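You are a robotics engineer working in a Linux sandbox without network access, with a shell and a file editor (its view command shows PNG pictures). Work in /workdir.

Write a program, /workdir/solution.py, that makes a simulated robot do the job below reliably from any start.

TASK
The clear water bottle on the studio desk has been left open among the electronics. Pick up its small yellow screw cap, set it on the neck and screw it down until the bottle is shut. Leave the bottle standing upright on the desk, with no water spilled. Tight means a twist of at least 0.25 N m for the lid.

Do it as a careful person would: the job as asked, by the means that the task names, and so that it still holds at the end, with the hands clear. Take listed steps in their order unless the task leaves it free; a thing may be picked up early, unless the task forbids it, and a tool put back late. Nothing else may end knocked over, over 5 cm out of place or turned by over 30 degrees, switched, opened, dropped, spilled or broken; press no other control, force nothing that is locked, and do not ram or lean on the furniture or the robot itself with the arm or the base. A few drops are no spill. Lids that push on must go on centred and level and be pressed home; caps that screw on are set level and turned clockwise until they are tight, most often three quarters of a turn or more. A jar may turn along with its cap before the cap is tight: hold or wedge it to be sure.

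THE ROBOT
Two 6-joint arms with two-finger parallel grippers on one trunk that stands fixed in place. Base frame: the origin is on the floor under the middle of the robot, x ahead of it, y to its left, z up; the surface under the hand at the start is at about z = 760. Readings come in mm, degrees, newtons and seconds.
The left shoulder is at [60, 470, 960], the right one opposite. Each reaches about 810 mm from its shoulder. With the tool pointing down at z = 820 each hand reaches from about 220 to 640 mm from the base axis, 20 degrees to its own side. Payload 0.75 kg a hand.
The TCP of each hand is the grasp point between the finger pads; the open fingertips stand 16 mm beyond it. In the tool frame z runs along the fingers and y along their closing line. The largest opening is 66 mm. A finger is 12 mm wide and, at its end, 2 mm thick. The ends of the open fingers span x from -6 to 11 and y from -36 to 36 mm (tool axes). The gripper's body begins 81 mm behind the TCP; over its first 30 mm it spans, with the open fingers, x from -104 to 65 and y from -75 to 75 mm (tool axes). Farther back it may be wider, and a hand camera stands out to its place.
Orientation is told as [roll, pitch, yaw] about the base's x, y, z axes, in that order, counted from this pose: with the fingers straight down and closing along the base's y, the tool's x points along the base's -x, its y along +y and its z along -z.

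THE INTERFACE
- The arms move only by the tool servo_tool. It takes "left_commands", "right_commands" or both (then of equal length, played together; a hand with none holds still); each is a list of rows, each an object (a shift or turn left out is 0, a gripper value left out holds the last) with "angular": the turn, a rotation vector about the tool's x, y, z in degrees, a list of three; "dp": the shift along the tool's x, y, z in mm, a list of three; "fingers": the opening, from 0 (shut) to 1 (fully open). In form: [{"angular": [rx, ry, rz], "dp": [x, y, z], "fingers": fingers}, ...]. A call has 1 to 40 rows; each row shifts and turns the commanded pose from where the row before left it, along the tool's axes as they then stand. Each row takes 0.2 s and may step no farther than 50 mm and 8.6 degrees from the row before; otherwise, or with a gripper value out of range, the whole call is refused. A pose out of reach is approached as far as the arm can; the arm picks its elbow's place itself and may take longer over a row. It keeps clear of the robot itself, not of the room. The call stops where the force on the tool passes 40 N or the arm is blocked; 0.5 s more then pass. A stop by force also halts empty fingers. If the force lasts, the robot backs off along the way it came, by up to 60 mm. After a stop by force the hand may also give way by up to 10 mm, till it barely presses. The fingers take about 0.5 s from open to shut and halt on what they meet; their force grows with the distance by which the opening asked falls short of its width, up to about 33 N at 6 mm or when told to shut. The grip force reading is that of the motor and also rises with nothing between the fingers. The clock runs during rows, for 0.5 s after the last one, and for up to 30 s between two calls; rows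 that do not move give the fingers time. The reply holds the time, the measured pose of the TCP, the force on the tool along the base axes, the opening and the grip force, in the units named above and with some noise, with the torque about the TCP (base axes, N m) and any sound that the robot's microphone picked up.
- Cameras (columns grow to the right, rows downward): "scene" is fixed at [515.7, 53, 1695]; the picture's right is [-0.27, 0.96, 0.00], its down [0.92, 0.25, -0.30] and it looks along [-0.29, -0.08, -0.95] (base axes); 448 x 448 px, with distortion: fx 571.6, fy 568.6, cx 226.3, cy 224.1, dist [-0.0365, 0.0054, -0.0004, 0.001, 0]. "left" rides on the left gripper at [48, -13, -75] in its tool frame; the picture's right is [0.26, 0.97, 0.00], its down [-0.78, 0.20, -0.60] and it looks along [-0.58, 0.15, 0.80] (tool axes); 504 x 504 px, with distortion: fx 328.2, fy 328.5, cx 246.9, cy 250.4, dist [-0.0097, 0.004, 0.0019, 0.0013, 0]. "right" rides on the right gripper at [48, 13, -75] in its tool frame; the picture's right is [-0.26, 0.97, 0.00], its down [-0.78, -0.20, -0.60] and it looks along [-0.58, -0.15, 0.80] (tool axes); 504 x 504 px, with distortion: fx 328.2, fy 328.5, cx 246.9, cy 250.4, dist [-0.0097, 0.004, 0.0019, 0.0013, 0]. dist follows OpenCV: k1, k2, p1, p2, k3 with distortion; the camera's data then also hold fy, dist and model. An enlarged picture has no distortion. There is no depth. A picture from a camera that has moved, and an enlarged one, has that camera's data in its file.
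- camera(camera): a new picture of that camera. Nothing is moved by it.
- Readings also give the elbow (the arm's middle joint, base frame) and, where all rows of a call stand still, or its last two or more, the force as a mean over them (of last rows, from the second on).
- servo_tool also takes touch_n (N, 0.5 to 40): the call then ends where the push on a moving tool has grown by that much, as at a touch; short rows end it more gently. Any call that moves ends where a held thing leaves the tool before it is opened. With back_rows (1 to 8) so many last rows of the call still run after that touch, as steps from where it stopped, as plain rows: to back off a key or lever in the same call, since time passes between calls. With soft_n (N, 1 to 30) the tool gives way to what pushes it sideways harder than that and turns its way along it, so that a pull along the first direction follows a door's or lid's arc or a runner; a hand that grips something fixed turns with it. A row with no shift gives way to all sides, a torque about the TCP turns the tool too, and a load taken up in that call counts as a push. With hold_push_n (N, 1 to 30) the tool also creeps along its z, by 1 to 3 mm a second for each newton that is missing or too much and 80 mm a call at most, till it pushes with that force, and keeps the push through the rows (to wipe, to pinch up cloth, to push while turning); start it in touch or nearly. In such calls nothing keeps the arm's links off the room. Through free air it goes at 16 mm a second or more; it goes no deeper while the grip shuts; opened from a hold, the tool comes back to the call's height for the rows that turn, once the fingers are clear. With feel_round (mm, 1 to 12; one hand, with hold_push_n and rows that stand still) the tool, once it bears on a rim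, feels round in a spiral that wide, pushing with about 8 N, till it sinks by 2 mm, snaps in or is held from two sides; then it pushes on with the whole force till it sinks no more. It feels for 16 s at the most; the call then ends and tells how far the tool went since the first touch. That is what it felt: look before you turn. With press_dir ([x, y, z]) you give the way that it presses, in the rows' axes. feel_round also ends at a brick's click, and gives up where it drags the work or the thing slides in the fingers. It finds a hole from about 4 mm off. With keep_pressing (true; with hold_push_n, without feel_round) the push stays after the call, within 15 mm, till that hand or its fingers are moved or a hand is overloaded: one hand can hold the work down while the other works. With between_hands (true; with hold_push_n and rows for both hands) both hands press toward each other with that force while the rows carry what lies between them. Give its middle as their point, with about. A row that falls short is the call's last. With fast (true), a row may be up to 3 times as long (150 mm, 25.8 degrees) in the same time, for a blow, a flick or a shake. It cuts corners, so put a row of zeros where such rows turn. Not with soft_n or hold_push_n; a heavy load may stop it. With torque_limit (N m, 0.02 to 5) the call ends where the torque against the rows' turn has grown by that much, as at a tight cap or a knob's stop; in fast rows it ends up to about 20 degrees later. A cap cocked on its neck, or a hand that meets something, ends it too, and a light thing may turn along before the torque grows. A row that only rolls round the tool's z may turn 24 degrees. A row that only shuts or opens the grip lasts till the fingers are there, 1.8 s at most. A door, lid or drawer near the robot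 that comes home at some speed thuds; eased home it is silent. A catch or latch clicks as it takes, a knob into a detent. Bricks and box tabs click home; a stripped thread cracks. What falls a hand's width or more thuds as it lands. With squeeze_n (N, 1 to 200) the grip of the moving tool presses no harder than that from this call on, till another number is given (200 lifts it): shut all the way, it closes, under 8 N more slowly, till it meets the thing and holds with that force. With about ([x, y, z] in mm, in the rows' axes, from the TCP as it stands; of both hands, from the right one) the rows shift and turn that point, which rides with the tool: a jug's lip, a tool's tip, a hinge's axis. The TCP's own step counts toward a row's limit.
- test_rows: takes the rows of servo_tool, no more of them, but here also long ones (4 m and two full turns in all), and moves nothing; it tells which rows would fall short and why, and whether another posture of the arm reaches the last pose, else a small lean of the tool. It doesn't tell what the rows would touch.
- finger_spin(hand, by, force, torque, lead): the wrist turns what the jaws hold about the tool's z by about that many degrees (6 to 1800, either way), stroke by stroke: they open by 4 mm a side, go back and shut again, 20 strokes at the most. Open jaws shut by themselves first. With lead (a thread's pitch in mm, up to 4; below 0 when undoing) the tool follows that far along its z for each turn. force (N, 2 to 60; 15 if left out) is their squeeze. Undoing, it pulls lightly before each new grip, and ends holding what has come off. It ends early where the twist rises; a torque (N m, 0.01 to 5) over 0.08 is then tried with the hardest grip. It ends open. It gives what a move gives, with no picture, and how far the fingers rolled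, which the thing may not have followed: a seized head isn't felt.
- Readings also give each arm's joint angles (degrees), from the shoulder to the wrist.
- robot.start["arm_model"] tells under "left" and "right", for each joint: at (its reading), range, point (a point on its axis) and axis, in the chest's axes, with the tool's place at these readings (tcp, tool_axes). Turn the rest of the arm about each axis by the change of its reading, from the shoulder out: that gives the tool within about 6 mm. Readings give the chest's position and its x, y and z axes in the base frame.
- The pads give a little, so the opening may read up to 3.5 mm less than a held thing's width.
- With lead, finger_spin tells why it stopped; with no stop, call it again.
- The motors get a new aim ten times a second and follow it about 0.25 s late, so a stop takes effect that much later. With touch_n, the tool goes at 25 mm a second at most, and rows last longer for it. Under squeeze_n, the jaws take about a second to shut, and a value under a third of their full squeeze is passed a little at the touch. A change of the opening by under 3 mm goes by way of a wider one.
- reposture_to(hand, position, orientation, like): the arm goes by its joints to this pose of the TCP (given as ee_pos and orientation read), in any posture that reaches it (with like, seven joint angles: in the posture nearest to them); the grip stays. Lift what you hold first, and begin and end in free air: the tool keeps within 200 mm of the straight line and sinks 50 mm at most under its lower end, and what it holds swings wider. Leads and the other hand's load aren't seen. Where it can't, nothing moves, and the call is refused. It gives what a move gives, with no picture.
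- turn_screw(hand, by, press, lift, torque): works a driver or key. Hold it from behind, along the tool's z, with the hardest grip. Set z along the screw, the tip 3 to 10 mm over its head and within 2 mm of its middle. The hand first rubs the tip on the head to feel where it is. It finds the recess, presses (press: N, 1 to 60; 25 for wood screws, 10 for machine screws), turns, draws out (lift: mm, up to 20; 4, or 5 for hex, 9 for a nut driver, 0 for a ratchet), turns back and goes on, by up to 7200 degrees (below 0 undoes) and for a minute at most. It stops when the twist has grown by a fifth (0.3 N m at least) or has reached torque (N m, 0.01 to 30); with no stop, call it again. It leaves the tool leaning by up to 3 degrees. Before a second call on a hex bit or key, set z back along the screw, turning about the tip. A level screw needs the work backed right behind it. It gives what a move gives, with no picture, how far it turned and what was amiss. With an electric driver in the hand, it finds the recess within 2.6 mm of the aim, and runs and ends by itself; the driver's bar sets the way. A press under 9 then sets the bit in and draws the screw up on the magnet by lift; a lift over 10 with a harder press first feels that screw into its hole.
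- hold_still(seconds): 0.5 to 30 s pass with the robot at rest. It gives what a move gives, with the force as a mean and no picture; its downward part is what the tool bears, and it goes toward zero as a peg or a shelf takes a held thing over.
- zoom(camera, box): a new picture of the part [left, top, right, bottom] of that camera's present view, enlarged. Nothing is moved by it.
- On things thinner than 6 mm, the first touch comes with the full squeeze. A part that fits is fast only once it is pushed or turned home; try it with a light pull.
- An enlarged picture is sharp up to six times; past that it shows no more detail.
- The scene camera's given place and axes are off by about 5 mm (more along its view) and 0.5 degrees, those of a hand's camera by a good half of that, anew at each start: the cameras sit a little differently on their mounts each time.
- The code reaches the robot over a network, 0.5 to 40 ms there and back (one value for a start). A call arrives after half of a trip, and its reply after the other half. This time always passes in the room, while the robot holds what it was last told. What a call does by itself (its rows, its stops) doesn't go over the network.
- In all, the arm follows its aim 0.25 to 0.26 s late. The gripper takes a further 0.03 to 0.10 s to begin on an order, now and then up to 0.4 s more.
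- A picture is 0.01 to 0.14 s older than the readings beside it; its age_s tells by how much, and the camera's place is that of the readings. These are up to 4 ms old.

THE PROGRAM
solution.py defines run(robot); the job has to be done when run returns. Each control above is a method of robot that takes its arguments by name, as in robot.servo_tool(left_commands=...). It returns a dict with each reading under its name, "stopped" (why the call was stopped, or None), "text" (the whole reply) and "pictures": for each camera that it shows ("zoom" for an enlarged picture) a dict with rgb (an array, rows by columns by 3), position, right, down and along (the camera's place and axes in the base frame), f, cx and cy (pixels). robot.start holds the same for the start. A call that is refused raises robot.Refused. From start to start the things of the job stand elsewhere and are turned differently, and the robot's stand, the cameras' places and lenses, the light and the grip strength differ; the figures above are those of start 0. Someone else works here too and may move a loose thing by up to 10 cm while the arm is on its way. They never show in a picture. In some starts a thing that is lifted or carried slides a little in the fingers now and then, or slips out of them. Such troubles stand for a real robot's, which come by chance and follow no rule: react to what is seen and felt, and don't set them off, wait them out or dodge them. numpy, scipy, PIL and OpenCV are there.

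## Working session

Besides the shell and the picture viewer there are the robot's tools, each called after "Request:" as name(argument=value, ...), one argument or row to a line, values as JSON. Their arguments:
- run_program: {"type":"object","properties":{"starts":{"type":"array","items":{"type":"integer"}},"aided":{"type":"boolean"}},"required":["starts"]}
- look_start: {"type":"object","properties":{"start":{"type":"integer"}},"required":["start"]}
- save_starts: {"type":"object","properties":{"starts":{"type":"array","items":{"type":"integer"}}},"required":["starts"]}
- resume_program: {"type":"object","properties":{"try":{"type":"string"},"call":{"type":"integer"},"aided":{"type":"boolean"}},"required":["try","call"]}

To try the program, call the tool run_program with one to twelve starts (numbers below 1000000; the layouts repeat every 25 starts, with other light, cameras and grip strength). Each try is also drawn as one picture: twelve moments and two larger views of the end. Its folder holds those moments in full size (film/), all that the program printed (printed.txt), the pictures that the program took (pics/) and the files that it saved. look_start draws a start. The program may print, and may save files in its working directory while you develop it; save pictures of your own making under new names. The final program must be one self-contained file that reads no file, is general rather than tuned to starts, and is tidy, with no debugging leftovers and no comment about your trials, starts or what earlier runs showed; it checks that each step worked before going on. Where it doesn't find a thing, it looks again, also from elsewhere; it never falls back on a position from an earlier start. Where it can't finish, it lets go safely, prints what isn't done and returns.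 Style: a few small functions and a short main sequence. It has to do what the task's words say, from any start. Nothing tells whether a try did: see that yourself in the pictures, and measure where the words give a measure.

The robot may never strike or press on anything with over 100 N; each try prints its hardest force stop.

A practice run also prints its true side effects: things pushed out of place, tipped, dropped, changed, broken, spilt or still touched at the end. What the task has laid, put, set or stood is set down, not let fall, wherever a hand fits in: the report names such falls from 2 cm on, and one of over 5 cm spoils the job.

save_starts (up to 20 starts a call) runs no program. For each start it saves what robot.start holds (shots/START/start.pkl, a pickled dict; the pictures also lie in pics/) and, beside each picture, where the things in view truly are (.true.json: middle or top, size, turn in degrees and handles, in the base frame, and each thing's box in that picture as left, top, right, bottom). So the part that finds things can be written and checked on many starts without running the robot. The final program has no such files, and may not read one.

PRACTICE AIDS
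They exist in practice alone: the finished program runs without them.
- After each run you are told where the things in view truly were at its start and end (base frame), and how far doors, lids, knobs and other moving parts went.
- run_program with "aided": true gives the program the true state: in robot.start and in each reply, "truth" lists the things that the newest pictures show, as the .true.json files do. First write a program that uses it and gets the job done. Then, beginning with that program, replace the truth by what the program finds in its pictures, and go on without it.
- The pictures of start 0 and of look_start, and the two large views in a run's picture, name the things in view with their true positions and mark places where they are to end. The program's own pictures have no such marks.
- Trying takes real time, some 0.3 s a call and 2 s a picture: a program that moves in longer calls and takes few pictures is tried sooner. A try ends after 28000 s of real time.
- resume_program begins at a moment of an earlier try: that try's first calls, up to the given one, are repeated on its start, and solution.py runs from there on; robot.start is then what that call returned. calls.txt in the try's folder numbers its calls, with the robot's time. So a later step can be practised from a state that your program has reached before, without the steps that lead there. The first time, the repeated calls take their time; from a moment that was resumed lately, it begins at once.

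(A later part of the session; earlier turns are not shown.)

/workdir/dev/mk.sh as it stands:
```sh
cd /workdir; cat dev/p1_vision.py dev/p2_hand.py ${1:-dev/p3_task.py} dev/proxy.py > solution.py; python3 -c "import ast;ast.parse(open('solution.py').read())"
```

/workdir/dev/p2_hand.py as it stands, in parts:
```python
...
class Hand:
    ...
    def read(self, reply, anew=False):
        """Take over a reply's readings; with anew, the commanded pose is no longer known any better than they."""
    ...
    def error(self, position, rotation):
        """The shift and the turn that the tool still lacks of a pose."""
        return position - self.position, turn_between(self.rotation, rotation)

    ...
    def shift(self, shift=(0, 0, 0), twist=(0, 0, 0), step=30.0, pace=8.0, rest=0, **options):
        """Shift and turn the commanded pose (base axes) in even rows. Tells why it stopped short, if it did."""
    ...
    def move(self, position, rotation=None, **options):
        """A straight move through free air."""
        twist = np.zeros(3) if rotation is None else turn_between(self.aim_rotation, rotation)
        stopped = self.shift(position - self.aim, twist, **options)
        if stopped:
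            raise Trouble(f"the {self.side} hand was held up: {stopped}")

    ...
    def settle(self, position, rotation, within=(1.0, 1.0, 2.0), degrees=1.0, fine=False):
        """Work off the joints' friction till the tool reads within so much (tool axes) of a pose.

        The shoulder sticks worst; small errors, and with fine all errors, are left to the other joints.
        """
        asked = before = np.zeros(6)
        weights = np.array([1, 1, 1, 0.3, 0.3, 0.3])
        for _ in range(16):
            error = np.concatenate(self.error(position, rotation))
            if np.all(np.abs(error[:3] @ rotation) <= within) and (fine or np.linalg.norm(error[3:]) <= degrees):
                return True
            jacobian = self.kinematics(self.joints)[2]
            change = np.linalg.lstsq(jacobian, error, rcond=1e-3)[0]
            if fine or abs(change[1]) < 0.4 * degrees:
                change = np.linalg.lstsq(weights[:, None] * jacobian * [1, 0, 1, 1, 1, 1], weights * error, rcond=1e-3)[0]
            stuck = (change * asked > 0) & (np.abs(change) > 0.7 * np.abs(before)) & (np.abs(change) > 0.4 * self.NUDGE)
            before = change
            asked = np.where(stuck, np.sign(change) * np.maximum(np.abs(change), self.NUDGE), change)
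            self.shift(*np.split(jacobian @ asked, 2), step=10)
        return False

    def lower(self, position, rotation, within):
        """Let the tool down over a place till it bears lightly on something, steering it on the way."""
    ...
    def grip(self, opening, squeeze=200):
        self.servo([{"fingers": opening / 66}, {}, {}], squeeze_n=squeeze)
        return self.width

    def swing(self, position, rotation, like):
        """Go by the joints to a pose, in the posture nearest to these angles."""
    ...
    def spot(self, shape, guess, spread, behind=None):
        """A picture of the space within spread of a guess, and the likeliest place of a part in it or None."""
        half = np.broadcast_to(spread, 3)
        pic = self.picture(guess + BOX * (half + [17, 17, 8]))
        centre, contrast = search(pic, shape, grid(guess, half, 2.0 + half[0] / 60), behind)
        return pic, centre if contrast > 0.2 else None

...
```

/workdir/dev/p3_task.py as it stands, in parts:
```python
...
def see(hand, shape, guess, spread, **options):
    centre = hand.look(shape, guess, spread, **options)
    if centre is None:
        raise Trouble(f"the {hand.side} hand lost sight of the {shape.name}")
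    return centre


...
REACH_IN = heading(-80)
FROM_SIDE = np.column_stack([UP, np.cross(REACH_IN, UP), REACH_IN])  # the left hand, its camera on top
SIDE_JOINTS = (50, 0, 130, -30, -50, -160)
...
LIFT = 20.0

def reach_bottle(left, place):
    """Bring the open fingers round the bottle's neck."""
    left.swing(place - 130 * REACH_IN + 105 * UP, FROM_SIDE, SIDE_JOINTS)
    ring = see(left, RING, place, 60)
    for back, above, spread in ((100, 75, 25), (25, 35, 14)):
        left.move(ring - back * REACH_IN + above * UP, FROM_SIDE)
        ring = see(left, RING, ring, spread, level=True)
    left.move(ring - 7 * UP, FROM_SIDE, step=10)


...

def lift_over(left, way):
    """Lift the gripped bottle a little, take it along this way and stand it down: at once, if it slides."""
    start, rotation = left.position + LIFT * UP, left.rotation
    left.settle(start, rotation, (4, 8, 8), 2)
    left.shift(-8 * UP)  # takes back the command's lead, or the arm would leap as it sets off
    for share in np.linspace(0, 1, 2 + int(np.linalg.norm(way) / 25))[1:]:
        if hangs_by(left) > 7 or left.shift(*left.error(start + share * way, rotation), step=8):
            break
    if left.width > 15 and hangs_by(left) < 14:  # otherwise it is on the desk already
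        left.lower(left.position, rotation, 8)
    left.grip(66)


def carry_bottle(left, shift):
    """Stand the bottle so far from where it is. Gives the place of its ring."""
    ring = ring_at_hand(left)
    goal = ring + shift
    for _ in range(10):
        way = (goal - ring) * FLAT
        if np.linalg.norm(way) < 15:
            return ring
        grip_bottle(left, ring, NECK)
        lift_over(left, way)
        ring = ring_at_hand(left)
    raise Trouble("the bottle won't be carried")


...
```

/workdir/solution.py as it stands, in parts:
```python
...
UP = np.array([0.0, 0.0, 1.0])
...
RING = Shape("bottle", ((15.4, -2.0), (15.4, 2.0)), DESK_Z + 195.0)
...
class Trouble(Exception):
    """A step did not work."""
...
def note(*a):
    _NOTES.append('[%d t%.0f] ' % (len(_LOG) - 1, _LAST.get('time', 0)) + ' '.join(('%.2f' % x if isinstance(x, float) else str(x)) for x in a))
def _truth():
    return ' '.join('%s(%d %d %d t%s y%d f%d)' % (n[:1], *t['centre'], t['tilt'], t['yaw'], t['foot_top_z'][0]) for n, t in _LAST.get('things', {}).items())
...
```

View /workdir/runs/017_start36/film.png

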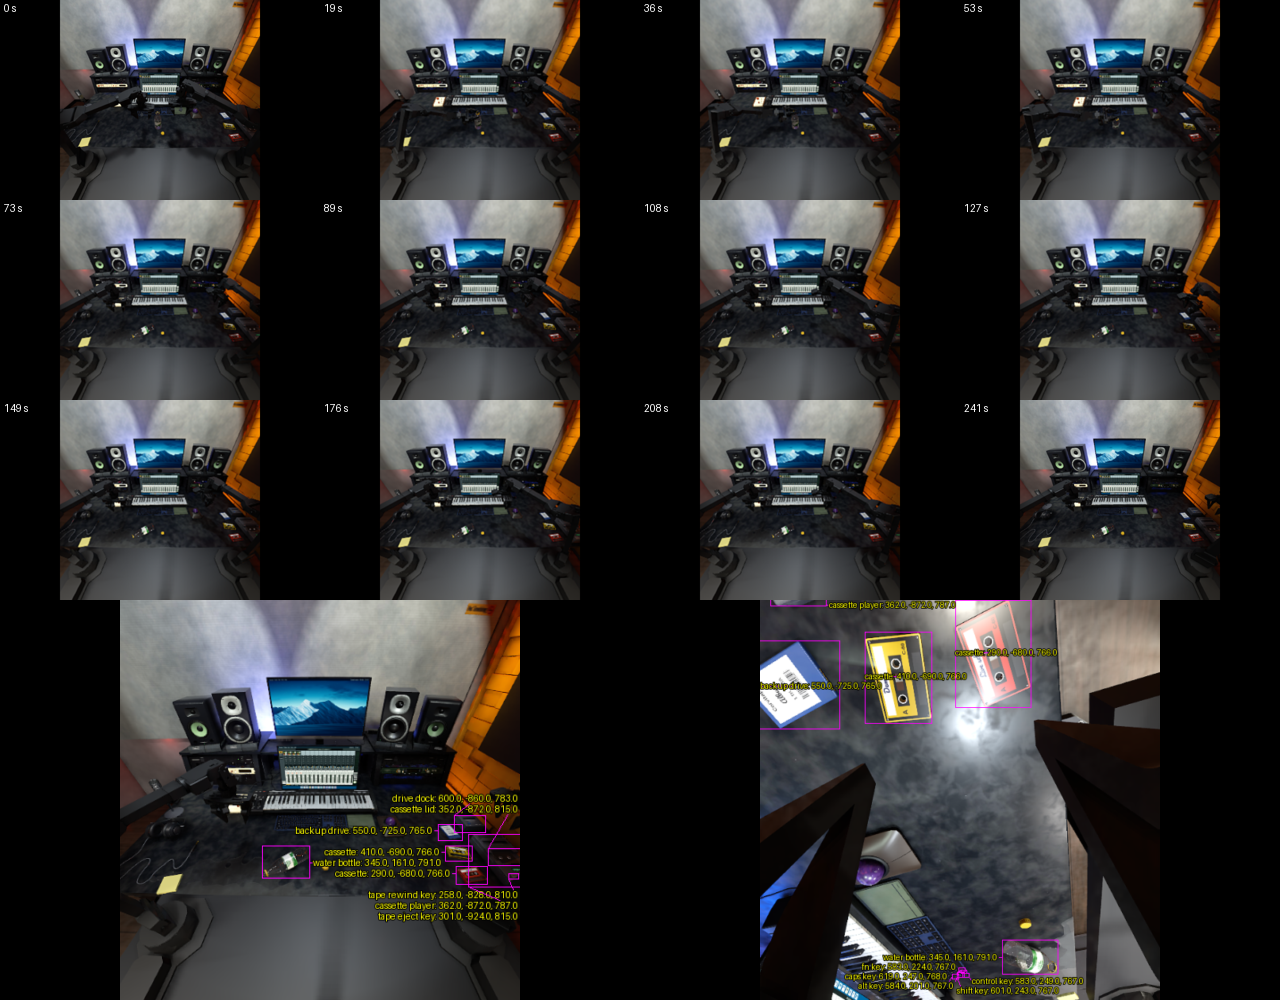

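```bash
cd /workdir; cat > dev/scan.py <<'E'
import pickle,sys,glob,re,numpy as np
np.set_printoptions(precision=0, suppress=True, linewidth=200)
for d in sorted(sum([glob.glob(f'/workdir/runs/{r}_start*') for r in sys.argv[1:]],[]),key=lambda d:(d.split('/')[-1][:3],int(d.split('start')[-1]))):
    try: log=pickle.load(open(d+'/calls.pkl','rb'))
    except Exception as e: continue
    last={}; out=[]; gripped={'lid':False,'water bottle':False}
    for i,(n,k,r) in enumerate(log):
        if 'left_width' in r:
            if r['left_width']<50: gripped['water bottle']=True
            if r['right_width']<50: gripped['lid']=True
        for t in r.get('truth',[]):
            if t['name'] in gripped:
                c=np.array(t['centre'])
                if t['name'] not in last: out.append(f"{t['name'][0]}{c[:2]}")
                elif not gripped[t['name']] and np.linalg.norm(c-last[t['name']])>3: out.append(f"MOVED {t['name']} call {i} {last[t['name']]}->{c}")
                last[t['name']]=c
    F=np.array([np.linalg.norm(r['left_force']) for n,k,r in log if 'left_commands' in k]); G=np.array([np.linalg.norm(r['right_force']) for n,k,r in log if 'right_commands' in k])
    print(d.split('/')[-1],*out,'maxF L',np.sort(F)[-3:],'R',np.sort(G)[-3:])
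E
python3 dev/scan.py 014 015 016 017; grep -h "settle left" runs/017_start{16,18,19,20}/notes.txt | cut -c1-120
```

```text
014_start0 w[461.  39.] l[340. -20.] maxF L [22. 23. 23.] R [27. 28. 30.]
014_start1 w[354.  50.] l[340. -20.] maxF L [19. 20. 20.] R [25. 26. 30.]
014_start3 w[438.  72.] l[ 490. -170.] maxF L [20. 21. 23.] R [23. 25. 28.]
014_start4 w[440.  47.] l[390. -70.] maxF L [22. 22. 22.] R [18. 20. 21.]
015_start4 w[440.  47.] l[390. -70.] maxF L [22. 22. 23.] R [27. 28. 29.]
015_start5 w[415. -27.] l[340. -70.] maxF L [35. 35. 36.] R [23. 23. 24.]
015_start6 w[427.  29.] l[ 340. -120.] maxF L [19. 20. 22.] R [22. 23. 29.]
015_start8 w[367.  44.] l[ 440. -120.] maxF L [18. 19. 20.] R [28. 28. 28.]
015_start10 w[402.  42.] l[490. -70.] maxF L [22. 23. 23.] R [26. 27. 30.]
015_start12 w[399.  15.] l[ 340. -120.] maxF L [19. 21. 22.] R [24. 27. 31.]
015_start13 w[505.  96.] l[340. -20.] maxF L [22. 23. 25.] R [26. 28. 29.]
015_start14 w[356.  49.] l[ 440. -120.] maxF L [18. 18. 20.] R [23. 23. 26.]
016_start5 w[415. -27.] l[340. -70.] maxF L [21. 22. 22.] R [29. 29. 30.]
016_start12 w[399.  15.] l[ 340. -120.] maxF L [18. 20. 21.] R [31. 32. 32.]
016_start15 w[369.  10.] l[ 390. -120.] maxF L [20. 20. 21.] R [25. 26. 27.]
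016_start17 w[350.  82.] l[ 440. -120.] maxF L [22. 22. 23.] R [26. 27. 27.]
017_start16 w[405.  44.] l[490. -70.] maxF L [22. 22. 22.] R [32. 32. 32.]
017_start18 w[338.  84.] l[ 340. -120.] maxF L [17. 18. 18.] R [25. 26. 30.]
017_start19 w[442.  83.] l[ 490. -170.] maxF L [20. 22. 24.] R [31. 31. 35.]
017_start20 w[408.  58.] l[340. -70.] maxF L [22. 22. 22.] R [26. 27. 28.]
017_start21 w[343.  68.] l[440. -20.] maxF L [20. 21. 21.] R [28. 34. 36.]
017_start23 w[383.  53.] l[440. -20.] maxF L [20. 20. 21.] R [33. 34. 35.]
017_start24 w[397.  19.] l[ 440. -220.] maxF L [18. 18. 18.] R [24. 24. 27.]
017_start27 w[365.  62.] l[ 440. -120.] maxF L [19. 20. 21.] R [27. 28. 29.]
017_start32 w[448.  29.] l[ 490. -170.] maxF L [20. 22. 25.] R [24. 24. 25.]
017_start34 w[481.  73.] l[ 340. -120.] maxF L [20. 21. 23.] R [23. 25. 30.]
017_start36 w[415.  24.] l[340. -20.] maxF L [37. 38. 40.] R [20. 20. 20.]
017_start47 w[488.  26.] l[340. -20.] maxF L [26. 26. 27.] R [27. 30. 30.]
[19 t22]   settle left True 1 err [ 1.  -0.6 -1. ] [1.5 0.4 0.5] at [397.4  40.4 956.5] q [  37.4   29.8  112.7  -49.   
[23 t26]   settle left True 3 err [ 3.5 -1.7 -0.1] [ 0.3 -0.3  1. ] at [396.1  39.5 973.3] q [  37.3   27.7  112.4  -50.
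[73 t72]   settle left True 3 err [-0.2  0.4 -0.1] [1.6 0.  1. ] at [400.6 106.3 958.1] q [  28.3   26.1  120.3  -57.   
[76 t75]   settle left True 2 err [ 3.8 -0.   0. ] [-0.4 -0.5  0.1] at [401.9 106.1 974.7] q [  28.3   23.2  120.2  -57.
[90 t85]   settle left True 2 err [ 1.1 -0.4  0.2] [-2.6 -0.1 -1.5] at [408.1  18.5 956.9] q [  39.6   29.8  108.3  -49.
[94 t89]   settle left True 3 err [ 2.9  2.3 -0.8] [-0.3 -0.6 -0.4] at [411.3  19.2 973.8] q [  39.5   27.3  107.9  -50.
[118 t110]   settle left True 2 err [1.7 0.5 0.6] [-10.3  -1.7  -6.8] at [ 412.  -117.9  932.5] q [  53.5   43.1   80.8 
[43 t40]   settle left True 1 err [ 0.5 -0.5 -1.2] [0.5 0.6 0.3] at [326.1  79.5 953.2] q [  39.8   20.4  131.3  -44.5  
[46 t44]   settle left True 2 err [ 0.6 -0.6 -0.1] [-0.2 -0.4  0.1] at [325.9  79.5 972.9] q [  39.8   16.6  131.2  -46.
[70 t61]   settle left True 2 err [ 0.2 -0.2 -0.8] [-5.7 -1.1 -1.8] at [331.1 -54.6 929.9] q [  54.9   31.8  107.7  -33.
[44 t41]   settle left True 2 err [-0.1  0.6 -0.6] [1.7 0.3 1.2] at [451.2  90.9 960.7] q [  26.7   32.   107.6  -60.4  
[48 t45]   settle left True 3 err [ 2.8 -0.6 -0.1] [ 0.2 -0.4  0.3] at [450.8  90.9 979.1] q [  26.6   29.8  107.3  -61.
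[80 t69]   settle left True 4 err [-0.   0.3 -0.1] [-4.  -0.5 -3.5] at [ 455.8 -129.6  935.7] q [  49.2   52.3   66.9  -
[19 t21]   settle left True 1 err [ 1.8  0.5 -0.4] [1.  0.2 0.5] at [421.8  64.5 957. ] q [  32.4   30.6  111.3  -53.9  
[23 t26]   settle left True 3 err [ 0.9  0.8 -0.1] [ 0.  -0.3 -0.1] at [422.   63.5 977.5] q [  32.4   27.8  110.8  -55.
[63 t63]   settle left True 3 err [-1.1  0.6 -0.3] [2.8 0.5 1.3] at [422.1 114.6 963.1] q [  25.5   28.2  116.5  -59.2  
[66 t66]   settle left True 2 err [ 3.8 -3.2 -1.3] [-0.6 -1.2  0.7] at [418.7 112.4 979.4] q [  25.8   25.3  116.4  -60.
[99 t92]   settle left True 5 err [-0.2 -0.8 -0.7] [-2.8 -0.5 -1.8] at [ 414.4 -110.   935.8] q [  50.8   46.    81.1  -
```

```bash
cd /workdir; cat > dev/scan2.py <<'E'
import pickle,sys,glob,re,numpy as np
np.set_printoptions(precision=0, suppress=True, linewidth=200)
for d in sorted(sum([glob.glob(f'/workdir/runs/{r}_start*') for r in sys.argv[1:]],[]),key=lambda d:(d.split('/')[-1][:3],int(d.split('start')[-1]))):
    try: log=pickle.load(open(d+'/calls.pkl','rb'))
    except Exception as e: continue
    seen={}
    for i,(n,k,r) in enumerate(log):
        for t in r.get('truth',[]):
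            if t['name'] not in ('lid','water bottle'): seen.setdefault(t['name'],set()).add(tuple(np.round(np.array(t['centre'])/5).astype(int)*5))
    print(d.split('/')[-1],{k:len(v) for k,v in seen.items() if len(v)>1}, len(seen))
E
python3 dev/scan2.py 015 016 017; cat runs/017_start16/calls.txt | head -20 | cut -c1-150
```

```text
015_start4 {} 41
015_start5 {'cassette': 2} 53
015_start6 {} 48
015_start8 {} 38
015_start10 {} 40
015_start12 {'cassette': 2} 49
015_start13 {'cassette': 2} 54
015_start14 {} 38
016_start5 {} 45
016_start12 {} 44
016_start15 {} 42
016_start17 {} 39
017_start16 {} 39
017_start18 {} 47
017_start19 {} 39
017_start20 {} 44
017_start21 {} 39
017_start23 {'cassette': 2} 40
017_start24 {} 38
017_start27 {} 39
017_start32 {} 39
017_start34 {} 51
017_start36 {'cassette': 2} 56
017_start47 {} 57
1 1.9 s reposture_to
2 2.6 s servo_tool
3 5.7 s servo_tool
4 5.7 s zoom
5 6.0 s zoom
6 7.2 s servo_tool
7 8.0 s servo_tool
8 8.0 s zoom
9 8.3 s zoom
10 10.5 s servo_tool
11 14.4 s reposture_to
12 14.5 s zoom
13 16.4 s servo_tool
14 16.4 s zoom
15 18.0 s servo_tool
16 18.1 s zoom
17 20.2 s servo_tool
18 20.3 s zoom
19 21.6 s servo_tool
20 23.3 s servo_tool
```

```bash
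cd /workdir; for d in runs/01[567]_start*; do echo -n "${d#runs/} "; grep -E "held_cap" $d/notes.txt | sed -E 's/.*tool \[([^]]*)\].* l\(.* (t[0-9]+) y.*/[\1] \2/' | tr -s ' ' | tr '\n' ' '; echo; done
```

```text
015_start10 [ 1.8 0.2 15.1] t3 [ 1.6 0. 15.3] t0 [ 1.7 0.2 15.3] t0 [ 1.7 0.1 15.4] t1 
015_start12 [-0.4 0.1 12.1] t2 [-3.1 0.1 10.1] t1 [-3. 0.1 9.8] t1 [-3.1 0.1 10.1] t3 [-3.1 0.1 10.1] t2 
015_start13 [ 1.5 0. 12.5] t2 [ 1.3 0.1 12.6] t2 [ 1.3 0.1 12.6] t1 [ 1.3 0.1 12.6] t2 [ 1.3 0.1 12.7] t3 [ 1.3 0.1 12.7] t3 [ 1.3 0.1 12.7] t3 
015_start14 [-0.4 0.1 12.2] t3 [-0.4 0.1 12.2] t0 [-0.4 0.1 12.1] t1 [-0.3 0.1 12.3] t2 [-0.4 0.1 12.3] t2 
015_start4 [-0.3 0.3 13.3] t2 [-0.4 0.2 13.4] t1 [-0.5 0.2 13.3] t1 [-0.4 0.2 13.5] t2 [-0.4 0.2 13.4] t2 
015_start5 [ 0. 0. 13.2] t2 
015_start6 [ 0.4 0.2 13.2] t2 [ 0.4 0.2 13.1] t0 [ 0.4 0.1 13.2] t0 [ 0.4 0.2 13.3] t2 
015_start8 [-0.6 0.2 12.9] t2 [-0.6 0.1 12.9] t0 [-0.5 0.1 12.8] t2 [-0.5 0.2 13. ] t2 [-0.5 0.2 13. ] t2 
016_start12 [ 0.3 0.1 13.4] t2 [-0.2 0. 16.9] t1 [-0.2 -0. 16.8] t1 
016_start15 [-0.3 0. 12.8] t3 [-0.4 -0. 12.9] t1 [-0.3 -0. 12.7] t1 
016_start17 [ 0.2 0.1 12.6] t2 [ 0.2 -0. 12.6] t1 [ 0.3 0. 12.5] t1 
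016_start5 [ 0.7 0.1 13.1] t2 [ 0.6 0.1 16.3] t1 [ 0.8 0.1 17.8] t1 
017_start16 [ 0.2 0. 13.9] t2 [ 0.2 -0. 16.5] t1 [ 0.3 -0. 17.8] t1 
017_start18 [ 0.3 0.1 13.2] t2 [ 0.3 0.1 13.3] t0 [ 0.4 0.2 13.1] t1 
017_start19 [-0.7 0.1 12.6] t2 [-0.9 0. 13.4] t1 [-0.8 0.2 13.1] t2 
017_start20 [-1.3 0. 10.6] t2 [-1.2 -0. 10.4] t1 [-1.2 -0. 10.3] t0 
017_start21 [-0.1 0.1 12.8] t2 [-0. 0.1 12.7] t2 [-0.1 0.1 12.9] t0 
017_start23 [ 0. -0. 13.6] t1 [ 0.1 -0.1 13.4] t2 [ 0.1 0. 13.6] t0 
017_start24 [ 0.3 0.1 13.8] t2 [ 0.2 0. 13.8] t1 [ 0.3 0. 13.7] t1 
017_start27 [ 1.2 0.2 14.2] t2 [ 1.2 0.1 14.2] t1 [ 1.1 0.2 16. ] t3 
017_start32 [-0.4 0.1 13. ] t3 [-0.9 0. 17. ] t1 [-0.8 0. 16.9] t1 
017_start34 [ 0.9 0.2 12.6] t2 [ 0.8 0.1 12.6] t2 [ 0.8 0. 12.6] t2 
017_start36 
017_start47 [-0.9 0. 11. ] t3 [-0.6 0. 12.3] t1 [-0.5 0. 12.1] t1 
```

```bash
cd /workdir; python3 - <<'E'
import re
p='dev/p2_hand.py'; s=open(p).read()
s=s.replace("""        The shoulder sticks worst; small errors, and with fine all errors, are left to the other joints.
        \"\"\"
        asked = before = np.zeros(6)
""","""        The shoulder sticks worst; small errors, and with fine all errors, are left to the other joints.
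        It gives up where the tool is stopped or loses what it holds.
        \"\"\"
        width, asked, before = self.width, np.zeros(6), np.zeros(6)
""")
s=s.replace("""            self.shift(*np.split(jacobian @ asked, 2), step=10)
        return False
""","""            if self.shift(*np.split(jacobian @ asked, 2), step=10) or self.width < width - 10:
                break
        return False
""")
open(p,'w').write(s)
p='dev/p3_task.py'; s=open(p).read()
old=s[s.index("def reach_bottle"):s.index("def carry_bottle")]
new='''def close_in(left, ring):
    """Bring the open fingers down round the bottle's neck."""
    left.move(ring - 25 * REACH_IN + 35 * UP, FROM_SIDE)
    ring = see(left, RING, ring, 14, level=True)
    left.move(ring - 7 * UP, FROM_SIDE, step=10)


def reach_bottle(left, place):
    left.swing(place - 130 * REACH_IN + 105 * UP, FROM_SIDE, SIDE_JOINTS)
    ring = see(left, RING, place, 60)
    left.move(ring - 100 * REACH_IN + 75 * UP, FROM_SIDE)
    close_in(left, see(left, RING, ring, 25, level=True))


def ring_at_hand(left):
    return see(left, RING, np.r_[left.position[:2], RING.z], (30, 30, 14))


def holds_bottle(left):
    return 18 < left.width < 45


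def grip_bottle(left, ring, below):
    left.settle(ring - below * UP, FROM_SIDE, (2, 1, 2), fine=True)
    if np.linalg.norm(ring - below * UP - left.position) > 5:
        raise Trouble("the left hand doesn't get to the bottle")
    left.grip(0)
    if not holds_bottle(left):
        raise Trouble("the left hand missed the bottle")


def hangs_by(left):
    """How far the gripped bottle's ring is below the fingers."""
    ring = left.spot(RING, left.position - 10 * UP, (2, 2, 24))[1] if holds_bottle(left) else None
    note('   hangs', None if ring is None else ring - left.position, _C[0], left.position, left.width, _truth())
    return np.inf if ring is None else (left.position - ring)[2]


def lift_over(left, way):
    """Lift the gripped bottle a little, take it along this way and stand it down: at once, if it slides."""
    start, rotation = left.position + LIFT * UP, left.rotation
    if left.settle(start, rotation, (4, 8, 8), 2):
        left.shift(-8 * UP)  # takes back the command's lead, or the arm would leap as it sets off
    for share in np.linspace(0, 1, 2 + int(np.linalg.norm(way) / 25))[1:]:
        if hangs_by(left) > 7 or left.shift(*left.error(start + share * way, rotation), step=8):
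            break
    if hangs_by(left) < 14:  # otherwise it is on the desk already
        left.lower(left.position, rotation, 8)


def release_bottle(left):
    """Open the fingers round the neck. If they have come off it, they first rise clear of the mouth."""
    slipped = not holds_bottle(left)
    if slipped:
        left.settle(left.position + 20 * UP, left.rotation, (6, 8, 8), 3)
    left.grip(66)
    if slipped:
        close_in(left, ring_at_hand(left))


'''
s=s.replace(old,new)
s=s.replace("""        lift_over(left, way)
        ring = ring_at_hand(left)""","""        lift_over(left, way)
        release_bottle(left)
        ring = ring_at_hand(left)""")
open(p,'w').write(s)
E
sh dev/mk.sh; python3 -c "import ast;ast.parse(open('solution.py').read())"
```

```text
(no output)
```

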